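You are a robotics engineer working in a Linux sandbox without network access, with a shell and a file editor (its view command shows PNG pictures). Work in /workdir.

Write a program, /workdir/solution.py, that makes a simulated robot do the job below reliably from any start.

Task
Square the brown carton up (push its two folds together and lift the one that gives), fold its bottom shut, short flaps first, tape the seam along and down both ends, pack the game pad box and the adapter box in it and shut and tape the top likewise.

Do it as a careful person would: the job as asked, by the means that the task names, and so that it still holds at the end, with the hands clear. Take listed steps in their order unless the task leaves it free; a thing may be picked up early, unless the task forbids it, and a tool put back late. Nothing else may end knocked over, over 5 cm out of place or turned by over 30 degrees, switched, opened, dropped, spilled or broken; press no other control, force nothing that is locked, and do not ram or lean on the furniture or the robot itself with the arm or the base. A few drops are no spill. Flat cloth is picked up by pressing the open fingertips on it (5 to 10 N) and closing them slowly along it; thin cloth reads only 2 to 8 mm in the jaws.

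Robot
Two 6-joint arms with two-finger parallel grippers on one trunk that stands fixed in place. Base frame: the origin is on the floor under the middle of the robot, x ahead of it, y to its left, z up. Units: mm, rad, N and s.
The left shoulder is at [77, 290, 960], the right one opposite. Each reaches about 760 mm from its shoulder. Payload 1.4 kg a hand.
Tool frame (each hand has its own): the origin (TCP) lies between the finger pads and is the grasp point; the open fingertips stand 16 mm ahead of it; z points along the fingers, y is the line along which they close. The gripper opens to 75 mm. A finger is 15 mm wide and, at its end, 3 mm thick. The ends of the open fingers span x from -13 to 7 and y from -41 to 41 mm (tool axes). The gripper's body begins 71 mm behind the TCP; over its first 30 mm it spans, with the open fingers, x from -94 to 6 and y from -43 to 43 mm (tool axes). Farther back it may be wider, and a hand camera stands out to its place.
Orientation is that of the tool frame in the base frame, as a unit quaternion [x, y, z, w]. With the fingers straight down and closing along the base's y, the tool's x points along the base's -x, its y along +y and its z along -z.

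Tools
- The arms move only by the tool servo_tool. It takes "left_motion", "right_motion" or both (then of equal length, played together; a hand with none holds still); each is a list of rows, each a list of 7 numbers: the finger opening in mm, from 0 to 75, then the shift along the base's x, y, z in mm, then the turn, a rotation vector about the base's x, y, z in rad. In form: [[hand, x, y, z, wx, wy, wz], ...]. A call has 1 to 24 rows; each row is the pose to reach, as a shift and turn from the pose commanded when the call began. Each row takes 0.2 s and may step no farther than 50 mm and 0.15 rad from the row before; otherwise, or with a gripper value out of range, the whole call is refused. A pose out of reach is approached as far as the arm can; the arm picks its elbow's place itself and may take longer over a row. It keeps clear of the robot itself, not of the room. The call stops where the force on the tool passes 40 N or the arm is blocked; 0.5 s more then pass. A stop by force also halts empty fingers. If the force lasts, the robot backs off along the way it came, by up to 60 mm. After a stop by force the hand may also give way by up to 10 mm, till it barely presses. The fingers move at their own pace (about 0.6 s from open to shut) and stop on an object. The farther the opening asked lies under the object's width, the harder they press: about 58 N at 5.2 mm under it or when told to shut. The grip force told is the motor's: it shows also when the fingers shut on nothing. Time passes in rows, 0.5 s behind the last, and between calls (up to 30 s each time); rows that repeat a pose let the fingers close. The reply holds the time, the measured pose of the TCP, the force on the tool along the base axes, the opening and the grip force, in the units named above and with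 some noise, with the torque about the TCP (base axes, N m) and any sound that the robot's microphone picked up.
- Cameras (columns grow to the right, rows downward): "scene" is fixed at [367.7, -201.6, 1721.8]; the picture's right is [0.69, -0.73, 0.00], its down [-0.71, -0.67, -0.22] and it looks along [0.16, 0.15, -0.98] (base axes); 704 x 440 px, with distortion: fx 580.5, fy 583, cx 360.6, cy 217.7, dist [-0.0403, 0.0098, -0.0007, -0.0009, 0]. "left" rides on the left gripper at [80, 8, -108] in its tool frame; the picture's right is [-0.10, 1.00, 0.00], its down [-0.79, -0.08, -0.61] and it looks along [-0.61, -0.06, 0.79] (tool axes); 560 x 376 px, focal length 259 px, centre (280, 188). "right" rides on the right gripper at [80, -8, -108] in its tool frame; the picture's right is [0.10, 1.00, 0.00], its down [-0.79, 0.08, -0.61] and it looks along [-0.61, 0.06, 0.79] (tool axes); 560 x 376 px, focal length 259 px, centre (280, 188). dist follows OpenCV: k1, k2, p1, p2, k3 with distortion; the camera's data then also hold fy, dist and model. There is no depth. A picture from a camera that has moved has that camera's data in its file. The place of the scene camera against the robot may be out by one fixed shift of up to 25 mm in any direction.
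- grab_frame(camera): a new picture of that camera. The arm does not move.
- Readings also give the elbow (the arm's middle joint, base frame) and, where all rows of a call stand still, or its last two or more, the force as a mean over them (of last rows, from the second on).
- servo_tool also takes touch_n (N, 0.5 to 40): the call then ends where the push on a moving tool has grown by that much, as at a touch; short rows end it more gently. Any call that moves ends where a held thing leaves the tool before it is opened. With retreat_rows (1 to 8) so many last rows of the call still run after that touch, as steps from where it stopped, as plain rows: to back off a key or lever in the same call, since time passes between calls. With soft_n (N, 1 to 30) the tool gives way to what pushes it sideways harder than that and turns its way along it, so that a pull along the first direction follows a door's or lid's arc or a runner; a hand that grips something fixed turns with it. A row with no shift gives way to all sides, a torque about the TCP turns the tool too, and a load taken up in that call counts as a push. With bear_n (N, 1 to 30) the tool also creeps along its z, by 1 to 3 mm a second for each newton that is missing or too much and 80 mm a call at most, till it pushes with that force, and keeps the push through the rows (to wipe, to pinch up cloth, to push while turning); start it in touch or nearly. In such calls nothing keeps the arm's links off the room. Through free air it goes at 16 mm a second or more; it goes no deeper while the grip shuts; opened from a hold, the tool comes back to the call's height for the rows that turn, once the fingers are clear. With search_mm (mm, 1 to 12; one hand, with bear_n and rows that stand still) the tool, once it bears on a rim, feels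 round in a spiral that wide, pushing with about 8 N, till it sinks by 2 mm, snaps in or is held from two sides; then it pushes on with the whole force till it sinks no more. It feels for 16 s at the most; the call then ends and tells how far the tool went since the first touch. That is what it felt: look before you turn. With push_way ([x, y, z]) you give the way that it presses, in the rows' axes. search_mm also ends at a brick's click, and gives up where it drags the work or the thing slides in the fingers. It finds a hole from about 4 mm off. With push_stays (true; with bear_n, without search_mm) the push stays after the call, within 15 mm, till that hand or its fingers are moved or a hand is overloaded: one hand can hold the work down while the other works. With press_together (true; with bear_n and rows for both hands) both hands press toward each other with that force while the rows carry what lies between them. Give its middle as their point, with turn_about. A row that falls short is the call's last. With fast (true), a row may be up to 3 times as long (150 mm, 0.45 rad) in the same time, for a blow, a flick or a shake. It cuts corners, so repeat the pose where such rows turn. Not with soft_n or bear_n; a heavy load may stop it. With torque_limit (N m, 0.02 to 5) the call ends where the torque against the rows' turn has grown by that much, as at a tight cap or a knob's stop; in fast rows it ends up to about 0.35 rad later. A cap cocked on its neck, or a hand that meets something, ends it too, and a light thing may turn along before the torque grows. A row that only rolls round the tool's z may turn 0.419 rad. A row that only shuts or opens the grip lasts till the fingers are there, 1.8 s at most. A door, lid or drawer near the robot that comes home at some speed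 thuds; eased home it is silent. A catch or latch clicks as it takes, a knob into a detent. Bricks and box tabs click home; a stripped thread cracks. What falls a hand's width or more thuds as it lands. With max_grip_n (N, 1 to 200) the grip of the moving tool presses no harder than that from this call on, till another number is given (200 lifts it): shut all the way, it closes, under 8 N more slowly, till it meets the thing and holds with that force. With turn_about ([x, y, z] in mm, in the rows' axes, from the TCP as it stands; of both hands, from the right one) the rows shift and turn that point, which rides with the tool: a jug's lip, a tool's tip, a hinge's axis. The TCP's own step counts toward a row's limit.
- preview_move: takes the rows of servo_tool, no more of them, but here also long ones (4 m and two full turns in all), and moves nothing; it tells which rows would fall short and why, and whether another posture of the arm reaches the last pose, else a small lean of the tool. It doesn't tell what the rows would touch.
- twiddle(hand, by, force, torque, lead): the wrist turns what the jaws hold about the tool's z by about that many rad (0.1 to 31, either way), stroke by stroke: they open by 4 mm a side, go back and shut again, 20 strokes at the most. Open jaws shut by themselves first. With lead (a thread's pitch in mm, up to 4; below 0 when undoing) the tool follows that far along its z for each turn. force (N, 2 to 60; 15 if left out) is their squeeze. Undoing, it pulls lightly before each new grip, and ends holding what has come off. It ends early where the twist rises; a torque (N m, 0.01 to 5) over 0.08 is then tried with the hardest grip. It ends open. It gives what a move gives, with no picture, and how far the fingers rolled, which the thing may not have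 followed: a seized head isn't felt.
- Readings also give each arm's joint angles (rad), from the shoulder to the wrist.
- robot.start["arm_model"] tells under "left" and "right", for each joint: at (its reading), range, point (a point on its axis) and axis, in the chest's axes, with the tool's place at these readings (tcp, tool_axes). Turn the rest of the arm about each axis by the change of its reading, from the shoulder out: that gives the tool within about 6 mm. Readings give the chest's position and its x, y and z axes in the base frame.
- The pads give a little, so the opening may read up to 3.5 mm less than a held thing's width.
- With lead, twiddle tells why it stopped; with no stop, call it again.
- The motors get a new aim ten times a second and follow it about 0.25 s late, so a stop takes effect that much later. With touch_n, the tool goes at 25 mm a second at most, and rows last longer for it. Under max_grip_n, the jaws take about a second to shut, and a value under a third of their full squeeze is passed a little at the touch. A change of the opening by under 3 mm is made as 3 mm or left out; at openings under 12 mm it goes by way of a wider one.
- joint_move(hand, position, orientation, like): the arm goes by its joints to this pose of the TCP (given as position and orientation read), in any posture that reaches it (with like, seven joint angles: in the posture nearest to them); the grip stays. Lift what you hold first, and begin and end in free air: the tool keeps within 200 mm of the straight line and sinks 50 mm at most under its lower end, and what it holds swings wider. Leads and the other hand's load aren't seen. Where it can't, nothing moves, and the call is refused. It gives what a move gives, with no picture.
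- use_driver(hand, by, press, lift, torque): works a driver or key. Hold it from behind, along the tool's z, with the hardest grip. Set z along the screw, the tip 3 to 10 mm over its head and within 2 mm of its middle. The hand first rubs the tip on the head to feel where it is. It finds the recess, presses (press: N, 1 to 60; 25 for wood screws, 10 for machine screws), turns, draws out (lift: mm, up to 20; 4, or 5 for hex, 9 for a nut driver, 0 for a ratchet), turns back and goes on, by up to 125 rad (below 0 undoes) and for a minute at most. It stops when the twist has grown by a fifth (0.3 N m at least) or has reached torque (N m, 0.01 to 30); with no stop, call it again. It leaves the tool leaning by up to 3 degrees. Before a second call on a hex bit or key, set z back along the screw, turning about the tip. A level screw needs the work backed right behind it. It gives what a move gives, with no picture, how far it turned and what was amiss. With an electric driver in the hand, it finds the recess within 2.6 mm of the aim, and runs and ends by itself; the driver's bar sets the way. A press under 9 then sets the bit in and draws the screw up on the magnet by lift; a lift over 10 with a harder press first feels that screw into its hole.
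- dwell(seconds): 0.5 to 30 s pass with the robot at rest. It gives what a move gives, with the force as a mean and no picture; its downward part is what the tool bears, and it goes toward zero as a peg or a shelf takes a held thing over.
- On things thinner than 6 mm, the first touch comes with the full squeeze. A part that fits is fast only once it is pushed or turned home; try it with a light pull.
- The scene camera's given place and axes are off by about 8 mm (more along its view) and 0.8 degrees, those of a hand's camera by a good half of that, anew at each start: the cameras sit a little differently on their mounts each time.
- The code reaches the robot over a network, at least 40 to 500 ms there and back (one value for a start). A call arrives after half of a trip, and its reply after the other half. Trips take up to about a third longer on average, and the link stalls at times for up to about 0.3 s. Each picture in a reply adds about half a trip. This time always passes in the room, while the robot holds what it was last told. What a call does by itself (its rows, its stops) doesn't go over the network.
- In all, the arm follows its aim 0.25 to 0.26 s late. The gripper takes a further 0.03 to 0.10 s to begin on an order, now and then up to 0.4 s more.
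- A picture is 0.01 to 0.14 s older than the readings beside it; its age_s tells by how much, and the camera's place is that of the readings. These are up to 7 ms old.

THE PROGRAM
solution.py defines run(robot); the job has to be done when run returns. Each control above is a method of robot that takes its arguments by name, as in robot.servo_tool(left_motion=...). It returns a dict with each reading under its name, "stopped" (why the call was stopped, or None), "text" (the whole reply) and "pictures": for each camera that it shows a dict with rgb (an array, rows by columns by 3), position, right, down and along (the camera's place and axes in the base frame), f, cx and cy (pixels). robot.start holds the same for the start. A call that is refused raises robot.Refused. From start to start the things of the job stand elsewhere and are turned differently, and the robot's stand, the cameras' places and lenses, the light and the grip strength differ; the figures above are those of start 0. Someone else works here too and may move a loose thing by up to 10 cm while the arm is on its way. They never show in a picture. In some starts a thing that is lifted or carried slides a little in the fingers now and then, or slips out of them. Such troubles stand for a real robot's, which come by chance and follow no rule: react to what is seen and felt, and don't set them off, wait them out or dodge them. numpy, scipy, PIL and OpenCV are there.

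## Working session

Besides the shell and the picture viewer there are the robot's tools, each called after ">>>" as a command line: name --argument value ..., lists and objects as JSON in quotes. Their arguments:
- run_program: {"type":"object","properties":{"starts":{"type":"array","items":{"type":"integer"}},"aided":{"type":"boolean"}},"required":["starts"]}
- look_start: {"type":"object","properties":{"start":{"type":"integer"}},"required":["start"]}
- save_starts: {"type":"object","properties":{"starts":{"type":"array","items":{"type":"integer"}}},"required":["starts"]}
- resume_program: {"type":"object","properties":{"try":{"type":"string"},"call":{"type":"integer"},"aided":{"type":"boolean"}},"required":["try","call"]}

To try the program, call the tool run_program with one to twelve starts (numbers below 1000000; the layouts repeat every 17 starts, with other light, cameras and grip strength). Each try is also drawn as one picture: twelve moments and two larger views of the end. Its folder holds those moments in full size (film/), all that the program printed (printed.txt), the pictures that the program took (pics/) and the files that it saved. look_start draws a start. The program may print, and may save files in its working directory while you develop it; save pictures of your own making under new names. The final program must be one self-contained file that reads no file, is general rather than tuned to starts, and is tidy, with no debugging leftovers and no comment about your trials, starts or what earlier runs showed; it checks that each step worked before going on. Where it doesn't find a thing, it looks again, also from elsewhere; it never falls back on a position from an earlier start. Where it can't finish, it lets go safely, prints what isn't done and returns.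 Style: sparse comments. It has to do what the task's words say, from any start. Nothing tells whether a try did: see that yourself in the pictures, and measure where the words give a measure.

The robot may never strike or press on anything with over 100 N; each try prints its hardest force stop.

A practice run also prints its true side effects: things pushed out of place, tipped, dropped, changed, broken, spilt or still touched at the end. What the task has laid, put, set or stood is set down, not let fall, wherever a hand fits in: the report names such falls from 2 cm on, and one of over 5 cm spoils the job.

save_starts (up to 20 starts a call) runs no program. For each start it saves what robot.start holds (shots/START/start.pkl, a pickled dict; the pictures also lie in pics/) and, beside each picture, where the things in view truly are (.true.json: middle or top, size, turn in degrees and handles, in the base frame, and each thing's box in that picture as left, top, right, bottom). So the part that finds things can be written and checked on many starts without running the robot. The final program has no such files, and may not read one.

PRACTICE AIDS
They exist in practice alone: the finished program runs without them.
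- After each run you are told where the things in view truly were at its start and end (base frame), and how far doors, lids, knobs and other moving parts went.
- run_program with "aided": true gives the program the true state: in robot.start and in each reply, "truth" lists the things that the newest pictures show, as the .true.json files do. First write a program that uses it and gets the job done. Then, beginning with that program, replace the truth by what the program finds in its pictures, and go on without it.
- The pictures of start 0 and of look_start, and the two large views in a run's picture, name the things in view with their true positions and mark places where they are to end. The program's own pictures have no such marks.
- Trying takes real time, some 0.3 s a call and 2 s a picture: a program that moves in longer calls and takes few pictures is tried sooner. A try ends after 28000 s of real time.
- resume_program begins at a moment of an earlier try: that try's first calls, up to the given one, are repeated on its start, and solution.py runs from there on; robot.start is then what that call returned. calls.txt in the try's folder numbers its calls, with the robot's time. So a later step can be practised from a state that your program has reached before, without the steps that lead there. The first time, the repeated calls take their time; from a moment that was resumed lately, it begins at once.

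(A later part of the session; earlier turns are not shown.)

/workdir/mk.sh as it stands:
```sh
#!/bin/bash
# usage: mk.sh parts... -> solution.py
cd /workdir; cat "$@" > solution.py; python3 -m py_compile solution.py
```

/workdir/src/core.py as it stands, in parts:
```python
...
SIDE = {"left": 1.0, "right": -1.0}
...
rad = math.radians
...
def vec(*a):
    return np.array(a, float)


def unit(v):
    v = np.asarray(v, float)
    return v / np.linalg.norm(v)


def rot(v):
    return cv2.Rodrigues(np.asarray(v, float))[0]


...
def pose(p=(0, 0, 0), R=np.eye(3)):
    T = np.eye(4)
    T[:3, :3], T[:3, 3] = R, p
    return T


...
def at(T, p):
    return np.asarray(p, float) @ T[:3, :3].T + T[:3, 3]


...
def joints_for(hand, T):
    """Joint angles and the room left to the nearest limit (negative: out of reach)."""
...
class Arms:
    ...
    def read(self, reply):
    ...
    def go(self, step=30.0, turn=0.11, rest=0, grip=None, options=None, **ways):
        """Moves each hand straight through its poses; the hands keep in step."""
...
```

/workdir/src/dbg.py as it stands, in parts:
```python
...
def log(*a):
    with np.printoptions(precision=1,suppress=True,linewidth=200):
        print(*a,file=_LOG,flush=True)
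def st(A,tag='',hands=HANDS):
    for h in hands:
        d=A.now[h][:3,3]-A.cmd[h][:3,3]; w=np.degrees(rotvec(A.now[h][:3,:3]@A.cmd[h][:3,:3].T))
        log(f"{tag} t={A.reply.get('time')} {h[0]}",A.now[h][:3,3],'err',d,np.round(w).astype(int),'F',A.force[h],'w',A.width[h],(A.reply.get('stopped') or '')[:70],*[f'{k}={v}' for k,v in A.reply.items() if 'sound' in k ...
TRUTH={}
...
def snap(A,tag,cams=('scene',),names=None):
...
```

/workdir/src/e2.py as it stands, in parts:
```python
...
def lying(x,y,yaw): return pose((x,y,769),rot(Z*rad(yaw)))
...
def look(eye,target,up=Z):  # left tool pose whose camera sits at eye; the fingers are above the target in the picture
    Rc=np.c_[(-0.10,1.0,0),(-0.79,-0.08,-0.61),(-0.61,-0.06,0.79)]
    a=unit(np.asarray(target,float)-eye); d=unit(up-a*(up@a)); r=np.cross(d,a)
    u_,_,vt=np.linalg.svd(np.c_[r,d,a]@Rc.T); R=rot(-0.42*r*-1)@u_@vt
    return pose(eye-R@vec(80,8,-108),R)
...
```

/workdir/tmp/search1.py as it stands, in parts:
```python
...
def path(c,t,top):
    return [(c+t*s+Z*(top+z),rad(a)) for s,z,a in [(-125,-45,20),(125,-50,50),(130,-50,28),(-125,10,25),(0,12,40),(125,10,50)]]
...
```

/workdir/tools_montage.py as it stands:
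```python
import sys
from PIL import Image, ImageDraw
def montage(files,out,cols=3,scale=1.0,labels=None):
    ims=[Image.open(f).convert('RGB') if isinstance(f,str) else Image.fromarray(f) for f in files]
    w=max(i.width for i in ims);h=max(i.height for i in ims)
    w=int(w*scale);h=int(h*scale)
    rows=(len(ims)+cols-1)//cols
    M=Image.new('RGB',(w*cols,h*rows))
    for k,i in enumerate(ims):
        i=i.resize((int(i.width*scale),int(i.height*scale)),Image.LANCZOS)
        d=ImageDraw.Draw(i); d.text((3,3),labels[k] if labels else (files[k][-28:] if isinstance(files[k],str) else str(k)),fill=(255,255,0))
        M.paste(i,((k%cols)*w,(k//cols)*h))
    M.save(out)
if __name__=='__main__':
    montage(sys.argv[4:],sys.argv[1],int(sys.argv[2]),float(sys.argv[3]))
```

```bash
cd /workdir; cat src/core.py; cat src/dbg.py; cat src/e2.py
```

```text
import math

import cv2
import numpy as np
from scipy.optimize import least_squares
from scipy.spatial.transform import Rotation

HANDS = ("left", "right")
SIDE = {"left": 1.0, "right": -1.0}
X, Y, Z = np.eye(3)
rad = math.radians


class Failed(Exception):
    pass


# ---------------------------------------------------------------- geometry

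def vec(*a):
    return np.array(a, float)


def unit(v):
    v = np.asarray(v, float)
    return v / np.linalg.norm(v)


def rot(v):
    return cv2.Rodrigues(np.asarray(v, float))[0]


def rotvec(R):
    return Rotation.from_matrix(R).as_rotvec()


def pose(p=(0, 0, 0), R=np.eye(3)):
    T = np.eye(4)
    T[:3, :3], T[:3, 3] = R, p
    return T


def inv(T):
    return pose(-T[:3, :3].T @ T[:3, 3], T[:3, :3].T)


def at(T, p):
    return np.asarray(p, float) @ T[:3, :3].T + T[:3, 3]


def shifted(T, d):
    return pose(T[:3, 3] + d, T[:3, :3])


def turned(T, w, about):
    R = rot(w)
    return pose(R @ (T[:3, 3] - about) + about, R @ T[:3, :3])


def aim(z, x):
    """Tool axes with the fingers along z and the camera's side toward x."""
    z = unit(z)
    x = unit(np.asarray(x, float) - z * np.dot(x, z))
    return np.c_[x, np.cross(z, x), z]


def blend(A, B, t):
    w = rotvec(B[:3, :3] @ A[:3, :3].T)
    return pose(A[:3, 3] + t * (B[:3, 3] - A[:3, 3]), rot(w * t) @ A[:3, :3])


def gap(A, B):
    return np.linalg.norm(A[:3, 3] - B[:3, 3]), np.linalg.norm(rotvec(A[:3, :3] @ B[:3, :3].T))


def wrap(a, period=2 * math.pi):
    return (a + period / 2) % period - period / 2


# ---------------------------------------------------------------- arm model

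UPPER, FORE, FORE_BEND, WRIST, TOOL = 264.0, 252.3, 0.2401, 74.0, vec(43.8, 0, 166.4)
LOW = vec(-2.583, -1.536, 0.035, -1.536, 0.035, -2.059)
HIGH = vec(3.019, 2.059, 3.054, 1.536, 3.107, 2.059)


def joints_for(hand, T):
    """Joint angles and the room left to the nearest limit (negative: out of reach)."""
    s, R = SIDE[hand], T[:3, :3]
    w = T[:3, 3] - R @ TOOL - vec(60, 300 * s, 960)
    yaw = math.atan2(w[1], w[0])
    out, side = vec(math.cos(yaw), math.sin(yaw), 0), vec(-math.sin(yaw), math.cos(yaw), 0)
    pitch = math.atan2(R[:, 2] @ out, R[2, 2]) % (2 * math.pi)
    swing = math.asin(np.clip(R[:, 2] @ side, -1, 1))
    r, h = w @ out - 20 - WRIST * math.sin(pitch), w[2] - WRIST * math.cos(pitch)
    c = (r * r + h * h - UPPER ** 2 - FORE ** 2) / (2 * UPPER * FORE)
    bend = math.acos(np.clip(c, -1, 1))
    q2 = math.atan2(r, h) - math.atan2(FORE * math.sin(bend), UPPER + FORE * math.cos(bend))
    q3 = bend + FORE_BEND
    x0 = out * math.cos(pitch) - Z * math.sin(pitch)
    roll = math.atan2(np.cross(x0, R[:, 0]) @ R[:, 2], x0 @ R[:, 0])
    q = vec(-s * yaw, q2, q3, pitch - q2 - q3, math.pi / 2 + s * swing, -s * roll)
    return q, min((q - LOW).min(), (HIGH - q).min(), (0.97 - c) * 2)


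def links_for(hand, q):
    """Shoulder, elbow, wrist and wrist centre, and the tool's pose."""
    s = SIDE[hand]
    yaw = -s * q[0]
    out, side = vec(math.cos(yaw), math.sin(yaw), 0), vec(-math.sin(yaw), math.cos(yaw), 0)
    pts = [vec(60, 300 * s, 960) + 20 * out]
    pitch = q[1] + q[2] + q[3]
    for length, a in ((UPPER, q[1]), (FORE, q[1] + q[2] - FORE_BEND), (WRIST, pitch)):
        pts.append(pts[-1] + length * (out * math.sin(a) + Z * math.cos(a)))
    swing = s * (q[4] - math.pi / 2)
    z = (out * math.sin(pitch) + Z * math.cos(pitch)) * math.cos(swing) + side * math.sin(swing)
    R = aim(z, rot(-s * q[5] * z) @ (out * math.cos(pitch) - Z * math.sin(pitch)))
    return np.array(pts), pose(pts[-1] + R @ TOOL, R)


# ---------------------------------------------------------------- motion

class Arms:
    def __init__(self, robot):
        self.robot = robot
        self.now, self.force, self.width, self.q = {}, {}, {}, {}
        self.read(robot.start)
        self.cmd = dict(self.now)
        self.grip = {h: 75.0 for h in HANDS}

    def read(self, reply):
        self.reply = reply
        for h in HANDS:
            if h + "_position" in reply:
                self.now[h] = pose(reply[h + "_position"], Rotation.from_quat(reply[h + "_orientation"]).as_matrix())
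                self.force[h] = np.array(reply.get(h + "_mean force", reply[h + "_contact_force"]), float)
                self.width[h] = reply[h + "_grip_width"]
                self.q[h] = np.delete(reply[h + "_joint angles"], 2)
        return reply

    def play(self, tracks, grip=None, **options):
        """Runs through lists of poses, one a row. Returns why it stopped, if it did."""
        self.grip.update(grip or {})
        n = max(len(t) for t in tracks.values())
        tracks = {h: list(t) + [t[-1]] * (n - len(t)) for h, t in tracks.items()}
        for i in range(0, n, 24):
            rows = {}
            for h, track in tracks.items():
                A = self.cmd[h]
                rows[h + "_motion"] = [
                    [float(self.grip[h]), *map(float, T[:3, 3] - A[:3, 3]), *map(float, rotvec(T[:3, :3] @ A[:3, :3].T))]
                    for T in track[i:i + 24]]
            stopped = self.read(self.robot.servo_tool(**rows, **options))["stopped"]
            for h, track in tracks.items():
                self.cmd[h] = self.now[h] if stopped else track[i:i + 24][-1]
            if stopped:
                return stopped
        return None

    def go(self, step=30.0, turn=0.11, rest=0, grip=None, options=None, **ways):
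        """Moves each hand straight through its poses; the hands keep in step."""
        ways = {h: [self.cmd[h]] + (list(w) if isinstance(w, list) else [w]) for h, w in ways.items()}
        legs = max(len(w) for w in ways.values())
        ways = {h: w + [w[-1]] * (legs - len(w)) for h, w in ways.items()}
        tracks = {h: [] for h in ways}
        for k in range(1, legs):
            gaps = [gap(w[k - 1], w[k]) for w in ways.values()]
            n = max(1, math.ceil(max(max(d / step, a / turn) for d, a in gaps)))
            for h, w in ways.items():
                tracks[h] += [blend(w[k - 1], w[k], (i + 1) / n) for i in range(n)]
        return self.play({h: t + [t[-1]] * rest for h, t in tracks.items()}, grip, **(options or {}))

    def fingers(self, rest=3, options=None, **widths):
        return self.play({h: [self.cmd[h]] * rest for h in widths}, widths, **(options or {}))

    def swing(self, grip=None, **goals):
        """Moves through free air along straight lines in joint space."""
        ends = {h: (joints_for(h, self.cmd[h])[0], joints_for(h, T)[0]) for h, T in goals.items()}
        ways = {h: [links_for(h, a + (b - a) * t)[1] for t in np.linspace(0, 1, 41)] for h, (a, b) in ends.items()}
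        worst = max(max(d / 42, a / 0.12) for w in ways.values() for d, a in map(gap, w, w[1:]))
        n = max(1, math.ceil(worst * 40))
        tracks = {h: [links_for(h, a + (b - a) * (i + 1) / n)[1] for i in range(n)] for h, (a, b) in ends.items()}
        return self.play(tracks, grip)


def jacobian(hand, q):
    T = links_for(hand, q)[1]
    J = np.zeros((6, 6))
    for i in range(6):
        U = links_for(hand, q + 1e-4 * np.eye(6)[i])[1]
        J[:, i] = np.r_[(U[:3, 3] - T[:3, 3]) / 1000, rotvec(U[:3, :3] @ T[:3, :3].T)] / 1e-4
    return J


STIFF = vec(80, 80, 80, 10, 10, 10)


def loaded(hand, T, force, point=(0, 0, 16)):
    """The command under which the soft arm rests at T while a point of the tool exerts this force."""
    q = joints_for(hand, T)[0]
    wrench = np.r_[force, np.cross(T[:3, :3] @ np.asarray(point, float) / 1000, force)]
    return links_for(hand, q + jacobian(hand, q).T @ wrench / STIFF)[1]

# ---- development only
import os, json, pickle
_LOG=open('log.txt','a')
def log(*a):
    with np.printoptions(precision=1,suppress=True,linewidth=200):
        print(*a,file=_LOG,flush=True)
def st(A,tag='',hands=HANDS):
    for h in hands:
        d=A.now[h][:3,3]-A.cmd[h][:3,3]; w=np.degrees(rotvec(A.now[h][:3,:3]@A.cmd[h][:3,:3].T))
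        log(f"{tag} t={A.reply.get('time')} {h[0]}",A.now[h][:3,3],'err',d,np.round(w).astype(int),'F',A.force[h],'w',A.width[h],(A.reply.get('stopped') or '')[:70],*[f'{k}={v}' for k,v in A.reply.items() if 'sound' in k or 'hear' in k])
TRUTH={}
_N=[0]
def snap(A,tag,cams=('scene',),names=None):
    allseen={}
    for c in cams:
        r=A.robot.grab_frame(camera=c)
        _N[0]+=1
        cv2.imwrite(f's{_N[0]:02d}_{tag}_{c}.jpg',r['pictures'][c]['rgb'][:,:,::-1] if c=='scene' else r['pictures'][c]['rgb'][::-1,::-1,::-1])
        seen={t['name']:t for t in r.get('truth',[])}
        TRUTH.update(seen)
        allseen.update(seen)
    sh=lambda n:n.replace('brown carton ','').replace(' flap','').replace('bottom','B').replace('top','T').replace(' ','').replace('front','f').replace('back','b').replace('left','l').replace('right','r').replace('wall','W')
    log('  ',tag,' '.join(sh(n)+'=%g'%t['now'] for n,t in sorted(allseen.items()) if 'now' in t and abs(t['now'])>1.5 and not (n.endswith('back wall') and any(k.endswith(('left wall','right wall')) for k in allseen))),
        *[f"{sh(n)[-7:]}{[round(v) for v in t.get('centre',t.get('top'))]} y{t.get('yaw')} t{t.get('tilt')}" for n,t in allseen.items() if n in (names or ('brown carton',))])
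    return r
def reach(h,Ts,tag=''):
    m=[joints_for(h,T)[1] for T in Ts]
    if min(m)<0.03: log('REACH',tag,h,np.round(m,2).tolist())
REC=[]
_play=Arms.play
def _rec_play(self,*a,**k):
    r=_play(self,*a,**k)
    REC.append(dict(cmd=dict(self.cmd),now=dict(self.now),q=dict(self.q),reply={k:v for k,v in self.reply.items() if k not in('pictures','truth')}))
    pickle.dump(REC,open('rec.pkl','wb'))
    extra=[l for l in self.reply['text'].split('\n') if not l.startswith(('time','left_','right_','chest','left joints','right joints','stopped'))]
    if extra: log('   TEXT',extra)
    return r
Arms.play=_rec_play

def tip(p,R,y=0.0,z=16.0):
    return pose(np.asarray(p,float)-R@vec(-3,y,z),R)
def lean(b):
    return aim((0,math.sin(rad(b)),-math.cos(rad(b))),-X)
ROLLER=vec(141.5,-50.5,0)
def hold(gam,flip,u=-58):   # tool in gun frame
    g=rad(gam); return pose((u,-18,-6),aim((math.cos(g),0,-math.sin(g)),flip*vec(-math.sin(g),0,-math.cos(g))))
def lying(x,y,yaw): return pose((x,y,769),rot(Z*rad(yaw)))
def working(p,psi,al):
    t=vec(math.cos(rad(psi)),math.sin(rad(psi)),0); al=rad(al)
    u=-math.cos(al)*Z-math.sin(al)*t; v=-t*math.cos(al)+math.sin(al)*Z
    R=np.c_[u,v,np.cross(u,v)]
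    return pose(p-R@ROLLER,R)
def look(eye,target,up=Z):  # left tool pose whose camera sits at eye; the fingers are above the target in the picture
    Rc=np.c_[(-0.10,1.0,0),(-0.79,-0.08,-0.61),(-0.61,-0.06,0.79)]
    a=unit(np.asarray(target,float)-eye); d=unit(up-a*(up@a)); r=np.cross(d,a)
    u_,_,vt=np.linalg.svd(np.c_[r,d,a]@Rc.T); R=rot(-0.42*r*-1)@u_@vt
    return pose(eye-R@vec(80,8,-108),R)
G=('red tape gun',)
def run(robot):
    A=Arms(robot)
    g0=lying(460,-494,0); H1=hold(90,1)
    T=g0@H1
    A.swing(right=shifted(T,Z*90),grip={'right':55}); A.go(right=T,step=12,rest=2); st(A,'at',['right'])
    A.fingers(right=0); st(A,'grip',['right']); snap(A,'grip',('right',),G)
    A.go(right=shifted(T,Z*50),step=8,rest=3); st(A,'lift',['right']); log(A.reply['right_torque']); snap(A,'lift',('right','scene'),G)
    g1=lying(430,-500,65); T=g1@H1; reach('right',[T])
    A.go(right=[shifted(T,Z*50),T],step=10,rest=2); A.fingers(right=55); A.go(right=shifted(T,Z*90)); snap(A,'park',('right',),G)
    t=TRUTH['red tape gun']; g1=lying(*t['centre'][:2],t['yaw'])
    H2=hold(70,-1); T=g1@H2; reach('right',[T,shifted(T,Z*90)])
    A.swing(right=shifted(T,Z*90)); A.go(right=T,step=12,rest=2); A.fingers(right=0); st(A,'grip2',['right'])
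    A.go(right=shifted(T,Z*120),step=10,rest=3); st(A,'lift',['right']); log(A.reply['right_torque']); snap(A,'lift2',('right','scene'),G)
    psi=150; t=vec(math.cos(rad(psi)),math.sin(rad(psi)),0); p0=vec(490,-260,764)
    W=lambda s,z,al: working(p0+t*s+Z*z,psi,al)@H2
    reach('right',[W(0,150,30),W(0,0,30),W(120,0,30),W(120,60,-20)])
    A.swing(right=W(0,150,30)); A.go(right=W(0,50,30),rest=3); st(A,'work',['right']); log(A.reply['right_torque'])
    E=look(vec(440,-90,830),vec(490,-260,790)); reach('left',[E])
    A.swing(left=shifted(E,Z*100)); A.go(left=E,rest=2)
    snap(A,'work',('left','scene','right'),G); log(TRUTH['red tape gun'],working(p0+Z*50,psi,30)[:3,3],(A.now['right']@inv(H2))[:3,3])
```

```bash
cd /workdir; ls; ls runs start0/pics; cat show.py; cat src/e1.py; cat shots/15/pics/000_scene.true.json | head -c 5000
```

```text
__pycache__
mk.sh
pics
runs
shots
show.py
solution.py
src
start0
tmp
tools_montage.py
runs:
002_start1
003_start15
004_start15
005_start15
006_start15
007_start15
008_start15
009_start15
010_start15

start0/pics:
000_left.json
000_left.png
000_right.json
000_right.png
000_scene.json
000_scene.png
import sys,glob,os
from tools_montage import montage
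d=sorted(glob.glob('runs/*'),key=lambda s:int(s.split('/')[1].split('_')[0]))[-1] if len(sys.argv)<2 or sys.argv[1]=='-' else glob.glob('runs/%03d_*'%int(sys.argv[1]))[0]
cols=int(sys.argv[2]) if len(sys.argv)>2 else 4
sc=float(sys.argv[3]) if len(sys.argv)>3 else 0.6
pat=sys.argv[4:] or ['']
fs=sorted(f for f in glob.glob(d+'/**/s[0-9]*.jpg',recursive=True) if any(p in os.path.basename(f) for p in pat))
print(d,len(fs))
if fs: montage(fs,'tmp/a.png',cols,sc,[os.path.basename(f)[:-4] for f in fs])
for f in glob.glob(d+'/**/log.txt',recursive=True):
    if not os.environ.get('Q'): print(open(f).read())

def tip(p,R,y=0.0,z=16.0):
    return pose(np.asarray(p,float)-R@vec(-3,y,z),R)
def lean(b):  # fingers down, leaning so that they point toward +y by b degrees
    return aim((0,math.sin(rad(b)),-math.cos(rad(b))),-X)
def run(robot):
    A=Arms(robot)
    PT={'left':vec(-3,0,16),'right':vec(-3,0,16)}
    L=lambda y,z,b=-28: tip((440,y,z),lean(b))
    Rr=lambda y,z,b=-8: tip((440,y,z),lean(b))
    tips=lambda: [at(A.now[h],PT[h]) for h in HANDS]
    A.swing(left=L(45,860),right=Rr(-375,860),grip={'left':0,'right':0})
    A.go(left=L(42,755),right=Rr(-375,755),rest=1)
    A.go(left=L(42,724),right=Rr(-375,724),step=5,rest=2)
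    zl,zr=[t[2] for t in tips()]
    A.go(left=L(42,zl-3),right=Rr(-375,zr+0),step=5,rest=2)
    A.go(left=L(20,zl-3),right=Rr(-350,zr+0),step=3,rest=2)
    yl,yr=[t[1] for t in tips()]; log(zl,zr,*tips())
    def at_(th,f):
        c,s=math.cos(rad(th)),math.sin(rad(th))
        Tl=L(yl+sh,zl+1,-28-np.clip(th-60,0,60)*0.55); Tr=Rr(yr+sh+163*(1-c)-3*s,zr+163*s-5-np.clip(th-30,0,60)*0.1,-8-np.clip(th-40,0,100)*0.3)
        d=unit(vec(0,220+160*c,-160*s))
        return loaded('left',Tl,vec(0,-f*d[1],-4),PT['left']),loaded('right',Tr,f*d,PT['right'])
    def arc(ths,fs=None,tag=None):
        fs=fs or [np.interp(t,[8,15,30,60],[22,16,7,4]) for t in ths]
        w=[at_(t,f) for t,f in zip(ths,fs)]
        A.go(left=[a for a,b in w],right=[b for a,b in w],step=10,rest=2)
        if tag: log(ths[-1],*tips(),A.force['left'],A.force['right'],A.reply['stopped']); snap(A,f'{tag}{ths[-1]}',('left',) if tag=='back' else ('scene',))
    sh=0
    arc([2,2,8,15],[6,10,22,18],'th')
    arc([10,4],[3,1],'back')
    arc([4,8,15,22,30,45],None,'th')
    arc([35,25,15,8],[2,1,1,1],'back')
    arc([15,22,30,45],None)
    sh=-60
    arc([50,60,75,90],None,'th')
    robot.dwell(seconds=30);robot.dwell(seconds=30)
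    arc([75,60,45,30,20],[2,1,1,1,0],'back')
    arc([30,45,60,75,90,105,120],None,'th')
    arc([105,90,75,60,45,30],[2,1,1,1,0,0],'back')
    robot.dwell(seconds=20); snap(A,'wait')
{"time_s": 0.0, "things": [{"name": "brown carton", "centre": [440.0, -85.0, 742.0], "size": [220.0, 101.0, 4.0], "yaw": -90.0, "tilt": 0, "foot_top_z": [740.0, 743.0]}, {"name": "game pad box", "centre": [450.0, 125.0, 760.0], "size": [56.0, 135.0, 40.0], "yaw": -90.0, "tilt": 0, "foot_top_z": [740.0, 780.0], "box": [240, 146, 294, 219]}, {"name": "brown carton inside", "top": [395.0, -85.0, 823.0], "size": [208.0, 148.0], "yaw": -90.0}, {"name": "adapter box", "centre": [450.0, 220.0, 765.0], "size": [55.0, 90.0, 50.0], "yaw": -90.0, "tilt": 0, "foot_top_z": [740.0, 790.0], "box": [200, 137, 249, 192]}, {"name": "red tape gun", "centre": [460.0, -494.0, 769.0], "size": [307.0, 125.0, 58.0], "yaw": 0.0, "tilt": 0, "foot_top_z": [740.0, 798.0], "handles": [[366.0, -512.0, 769.0]], "box": [526, 230, 614, 374]}, {"name": "brown carton right bottom flap", "centre": [353.0, -275.0, 745.0], "handles": [[320.0, -249.0, 744.0]], "moves": "turns", "axis": [0.0, 1.0, -0.03], "pivot": [393.0, -275.0, 745.0], "now": -0.0, "shut_open": [90.0, 0.0]}, {"name": "brown carton back bottom flap", "centre": [349.0, -245.0, 751.0], "handles": [[317.0, -280.0, 751.0]], "moves": "turns", "axis": [0.0, -1.0, 0.0], "pivot": [389.0, -245.0, 751.0], "now": 0.0, "shut_open": [90.0, 0.0], "box": [361, 260, 475, 339]}, {"name": "brown carton left bottom flap", "centre": [353.0, -55.0, 748.0], "handles": [[320.0, -80.0, 749.0]], "moves": "turns", "axis": [0.0, -1.0, 0.03], "pivot": [393.0, -55.0, 748.0], "now": 0.0, "shut_open": [90.0, 0.0], "box": [288, 229, 373, 295]}, {"name": "brown carton left wall", "centre": [440.0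, -55.0, 748.0], "moves": "turns", "axis": [-1.0, 0.0, 0.0], "pivot": [440.0, -135.0, 749.0], "now": 2.0, "shut_open": [90.0, 0.0], "box": [302, 186, 392, 257]}, {"name": "brown carton front bottom flap", "centre": [349.0, -85.0, 742.0], "handles": [[316.0, -49.0, 742.0]], "moves": "turns", "axis": [0.0, 1.0, 0.0], "pivot": [389.0, -85.0, 742.0], "now": 0.0, "shut_open": [90.0, 0.0], "box": [287, 259, 379, 305]}, {"name": "brown carton back wall", "centre": [440.0, -245.0, 751.0], "moves": "turns", "axis": [-1.0, 0.0, 0.0], "pivot": [440.0, -355.0, 749.0], "now": 178.0, "shut_open": [90.0, 0.0], "box": [373, 213, 494, 301]}, {"name": "brown carton left top flap", "centre": [527.0, -55.0, 748.0], "handles": [[560.0, -55.0, 748.0]], "moves": "turns", "axis": [0.0, 1.0, -0.03], "pivot": [487.0, -55.0, 748.0], "now": 0.0, "shut_open": [90.0, 0.0], "box": [322, 152, 404, 214]}, {"name": "brown carton front top flap", "centre": [531.0, -85.0, 742.0], "handles": [[564.0, -85.0, 742.0]], "moves": "turns", "axis": [0.0, -1.0, 0.0], "pivot": [491.0, -85.0, 742.0], "now": 0.0, "shut_open": [90.0, 0.0], "box": [337, 151, 408, 213]}, {"name": "brown carton back top flap", "centre": [531.0, -245.0, 751.0], "handles": [[564.0, -245.0, 751.0]], "moves": "turns", "axis": [0.0, 1.0, 0.0], "pivot": [491.0, -245.0, 751.0], "now": 0.0, "shut_open": [90.0, 0.0], "box": [394, 178, 505, 253]}]}
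```

View /workdir/start0/pics/000_scene.png

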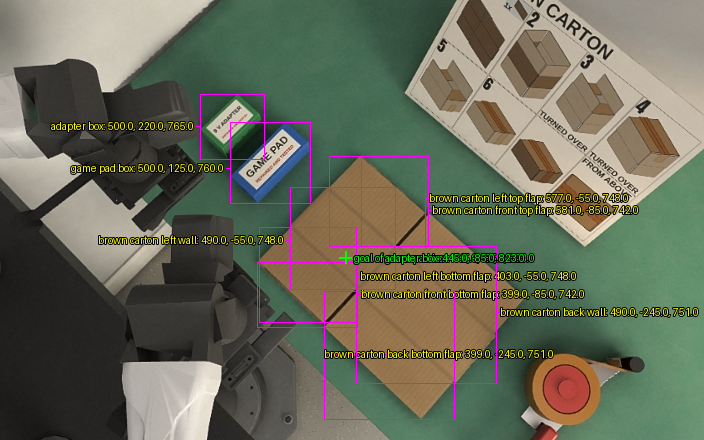

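```bash
cd /workdir; python3 - <<'E'
import re
s=open('src/e2.py').read()
a=s.index('def look('); b=s.index("G=('red")
s=s[:a]+'''def look(eye,target,h='left',floor=775):
    k=SIDE[h]; Rc=np.c_[(-0.10*k,1.0,0),(-0.79,-0.08*k,-0.61),(-0.61,-0.06*k,0.79)]
    u_,_,vt=np.linalg.svd(Rc); Rc=u_@vt
    a=unit(np.asarray(target,float)-eye); best=None
    for sp in range(0,360,15):
      for off in (0,0.2,0.35):
        d=rot(a*rad(sp))@unit(np.cross(a,vec(.1,.2,1))); r=np.cross(d,a)
        R=rot(off*r)@np.c_[r,d,a]@Rc.T; T=pose(eye-R@vec(80,8*k,-108),R)
        m=min(joints_for(h,T)[1],0.3,(at(T,vec(0,0,16))[2]-floor)/100,(at(T,vec(-44,0,-110))[2]-floor-45)/100)+off*0.05
        if best is None or m>best[0]: best=(m,T)
    if best[0]<0.03: log('LOOK',best[0])
    return best[1]
'''+s[b:]
s=s.replace('lying(430,-500,65)','lying(430,-500,52)')
open('src/e2.py','w').write(s)
E
./mk.sh src/core.py src/dbg.py src/e2.py; python3 - <<'E'
import os; os.chdir('/workdir/tmp'); import sys; sys.path.insert(0,'/workdir')
from solution import *
np.set_printoptions(precision=2,suppress=True)
for eye in (vec(440,-90,830),vec(400,-120,850),vec(600,-120,850),vec(560,-80,850)):
    E=look(eye,vec(490,-260,790)); print(E,joints_for('left',E))
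E
```

```text
[[   0.46    0.5     0.74  479.03]
 [   0.85    0.01   -0.53 -215.16]
 [  -0.27    0.87   -0.42  799.35]
 [   0.      0.      0.      1.  ]] (array([ 1.03,  1.2 ,  1.21, -0.37,  1.94, -1.09]), np.float64(0.815745082309169))
[[   0.27    0.38    0.88  470.31]
 [   0.96   -0.07   -0.27 -225.13]
 [  -0.04    0.92   -0.39  803.82]
 [   0.      0.      0.      1.  ]] (array([ 1.12,  1.43,  0.74, -0.04,  2.32, -1.13]), np.float64(0.1882185691835958))
[[   0.96    0.28    0.02  523.04]
 [   0.16   -0.49   -0.86 -221.31]
 [  -0.23    0.82   -0.52  805.93]
 [   0.      0.      0.      1.  ]] (array([ 0.75,  1.3 ,  0.84,  0.15,  0.91, -1.79]), np.float64(0.2683127562022136))
[[   0.92    0.25    0.29  515.58]
 [   0.37   -0.33   -0.87 -200.43]
 [  -0.12    0.91   -0.4   809.36]
 [   0.      0.      0.      1.  ]] (array([ 0.79,  1.13,  1.36, -0.47,  1.16, -1.63]), np.float64(0.42875693711164264))
```

```bash
cd /workdir; python3 - <<'E'
s=open('src/e2.py').read()
s=s.replace("E=look(vec(440,-90,830),vec(490,-260,790))","E=look(vec(570,0,850),vec(450,-230,790))")
s+='''
    for z in (10,0,-10,-20):
        A.go(right=W(0,z,30),step=5,rest=2); st(A,f'z{z}',['right'])
    snap(A,'down',('left','right'),G); log(TRUTH['red tape gun'])
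    for s in (30,60,90,120):
        A.go(right=W(s,-20,30),step=8,rest=2); st(A,f's{s}',['right'])
    snap(A,'rolled',('left','right','scene'),G)
    A.go(right=W(120,30,30),step=5,rest=2); st(A,'up',['right'])
    snap(A,'up',('left','right'),G)
'''
open('src/e2.py','w').write(s)
E
./mk.sh src/core.py src/dbg.py src/e2.py
```

```text
(no output)
```

>>> run_program --starts '[15]' --aided true

```text
start 15: the program ran to its end; ended at 65 s after 43 calls; force stops 0; side effects: tape gun is still touched; picture: runs/011_start15/film.png
truly, at the start (base frame, mm): brown carton middle [440.0, -85.0, 742.0], turned -90.0 degrees; game pad box middle [450.0, 125.0, 760.0], turned -90.0 degrees; brown carton inside top [395.0, -85.0, 823.0], turned -90.0 degrees; adapter box middle [450.0, 220.0, 765.0], turned -90.0 degrees; red tape gun middle [460.0, -494.0, 769.0], turned 0.0 degrees; brown carton right bottom flap middle [353.0, -275.0, 745.0], turned to -0.0 degrees (shut 90.0, open 0.0); brown carton back bottom flap middle [349.0, -245.0, 751.0], turned to 0.0 degrees (shut 90.0, open 0.0); brown carton left bottom flap middle [353.0, -55.0, 748.0], turned to 0.0 degrees (shut 90.0, open 0.0); brown carton left wall middle [440.0, -55.0, 748.0], turned to 2.0 degrees (shut 90.0, open 0.0); brown carton front bottom flap middle [349.0, -85.0, 742.0], turned to 0.0 degrees (shut 90.0, open 0.0); brown carton back wall middle [440.0, -245.0, 751.0], turned to 178.0 degrees (shut 90.0, open 0.0); brown carton left top flap middle [527.0, -55.0, 748.0], turned to 0.0 degrees (shut 90.0, open 0.0); brown carton front top flap middle [531.0, -85.0, 742.0], turned to 0.0 degrees (shut 90.0, open 0.0); brown carton back top flap middle [531.0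, -245.0, 751.0], turned to 0.0 degrees (shut 90.0, open 0.0)
truly, at the end (base frame, mm): game pad box middle [450.0, 125.0, 760.0], turned -90.0 degrees; brown carton inside top [395.0, -85.0, 823.0], turned -90.0 degrees; adapter box middle [450.0, 220.0, 765.0], turned -90.0 degrees; red tape gun middle [348.0, -189.0, 914.0], turned -35.0 degrees; brown carton front top flap middle [531.0, -85.0, 742.0], turned to 0.0 degrees (shut 90.0, open 0.0); brown carton left top flap middle [527.0, -55.0, 748.0], turned to 0.0 degrees (shut 90.0, open 0.0); brown carton left wall middle [440.0, -55.0, 748.0], turned to 2.0 degrees (shut 90.0, open 0.0); brown carton back top flap middle [531.0, -245.0, 751.0], turned to 0.4 degrees (shut 90.0, open 0.0); brown carton back wall middle [440.0, -245.0, 751.0], turned to 178.0 degrees (shut 90.0, open 0.0); brown carton front bottom flap middle [349.0, -85.0, 742.0], turned to 0.0 degrees (shut 90.0, open 0.0); brown carton left bottom flap middle [353.0, -55.0, 748.0], turned to 0.0 degrees (shut 90.0, open 0.0); brown carton back bottom flap middle [349.0, -245.0, 751.0], turned to 0.4 degrees (shut 90.0, open 0.0); leaflet middle [810.0, -165.0, 873.0], turned -90.0 degrees
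truly, parts that move: brown carton right bottom flap turns from 90 (shut) to 0 (open) degrees: -0 at the start, -0 to -0 on the way, -0 at the end; brown carton back bottom flap turns from 90 (shut) to 0 (open) degrees: 0 at the start, 0 to 0.4 on the way, 0.4 at the end; brown carton left bottom flap turns from 90 (shut) to 0 (open) degrees: 0 at the start, 0 to 0 on the way, 0 at the end; brown carton left wall turns from 90 (shut) to 0 (open) degrees: 2 at the start, 2 to 2 on the way, 2 at the end; brown carton front bottom flap turns from 90 (shut) to 0 (open) degrees: 0 at the start, 0 to 0 on the way, 0 at the end; brown carton back wall turns from 90 (shut) to 0 (open) degrees: 178 at the start, 178 to 178 on the way, 178 at the end; brown carton left top flap turns from 90 (shut) to 0 (open) degrees: 0 at the start, 0 to 0 on the way, 0 at the end; brown carton front top flap turns from 90 (shut) to 0 (open) degrees: 0 at the start, 0 to 0 on the way, 0 at the end
```

```bash
cd /workdir; python3 show.py - 3 0.9
```

```text
runs/011_start15 16
at t=4.2 r [ 401.5 -512.9  769.7] err [-0.5 -0.9  6.7] [0 0 0] F [-1.  -0.2  3.9] w 55.1 
grip t=5.8 r [ 399.6 -510.8  768.3] err [-2.4  1.2  5.3] [0 0 0] F [-1.1  0.4  2.2] w 21.7 
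   grip lW=2 rW=2 tapegun[460, -493, 769] y-1.0 t0
lift t=8.5 r [ 391.1 -506.6  798.4] err [-10.9   5.4 -14.6] [1 3 0] F [-0.8  0.2 -5. ] w 21.7 
[-0.07, 0.31, -0.01]
   lift lW=2 rW=2 tapegun[452, -490, 795] y-1.0 t3
   park lW=2 tapegun[429, -497, 769] y51.0 t0
grip2 t=26.7 r [ 405.1 -553.6  764.8] err [-1.4 -0.2  1.8] [0 0 0] F [-0.6  0.7  0.8] w 21.7 
lift t=30.2 r [ 399.8 -557.5  863.7] err [ -6.7  -4.1 -19.3] [-1  3  0] F [ 0.1 -0.2 -5. ] w 21.7 
[-0.28, 0.09, -0.03]
   lift2 lW=2 tapegun[425, -503, 863] y50.0 t3
work t=39.7 r [ 414.9 -220.1  973.7] err [-16.1  -1.1 -29.3] [ 1  8 -2] F [ 0.7 -0.9 -2.5] w 21.7 
[0.14, 0.2, -0.02]
   work lW=2 tapegun[440, -246, 925] y-37.0 t88
{'name': 'red tape gun', 'centre': [440.0, -246.0, 925.0], 'size': [307.0, 125.0, 58.0], 'yaw': -37.0, 'tilt': 88, 'foot_top_z': [759.0, 1092.0], 'handles': [[399.0, -217.0, 1006.0]]} [ 466.6 -246.5  961.8] [ 443.2 -247.9  927.1]
z10 t=50.5 r [ 427.  -220.4  955.9] err [-4.  -1.4 -7.1] [ 0  3 -1] F [ 0.1 -0.2  1. ] w 21.7 
z0 t=51.9 r [ 430.5 -219.6  953.5] err [-0.5 -0.6  0.5] [ 0  1 -1] F [-0.3 -0.4  1.3] w 21.7 
z-10 t=53.2 r [ 434.  -220.1  950.2] err [ 3.  -1.1  7.2] [ 0 -1  0] F [-0.5  0.1  2.5] w 21.7 
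z-20 t=54.6 r [ 438.5 -219.7  946.8] err [ 7.5 -0.7 13.8] [-1 -4  0] F [-0.6 -1.   3.2] w 21.7 
   down lW=2 tapegun[475, -246, 909] y-26.0 t93
{'name': 'red tape gun', 'centre': [475.0, -246.0, 909.0], 'size': [307.0, 125.0, 58.0], 'yaw': -26.0, 'tilt': 93, 'foot_top_z': [745.0, 1072.0], 'handles': [[416.0, -217.0, 977.0]]}
s30 t=56.6 r [ 414.9 -208.1  945.9] err [ 9.9 -4.1 12.9] [-2 -4  0] F [ 2.4 -0.7  0.2] w 21.7 
s60 t=58.4 r [ 389.  -192.8  946.3] err [10.  -3.8 13.3] [-1 -5 -1] F [ 1.8 -0.9  0.6] w 21.7 
s90 t=60.1 r [ 363.3 -176.8  947.5] err [10.3 -2.8 14.5] [-1 -5 -1] F [ 2.8 -0.3  0.4] w 21.7 
s120 t=61.9 r [ 337.8 -159.9  948.6] err [10.7 -0.9 15.6] [-1 -5 -1] F [ 2.1 -0.8  1.2] w 21.7 
   rolled lW=2 tapegun[376, -187, 910] y-26.0 t93
up t=65.2 r [ 318.  -162.3  960.8] err [ -9.1  -3.3 -22.2] [-1  5 -1] F [-0.1 -0.9 -4.8] w 21.7 
   up lW=2 tapegun[348, -189, 914] y-35.0 t88
```

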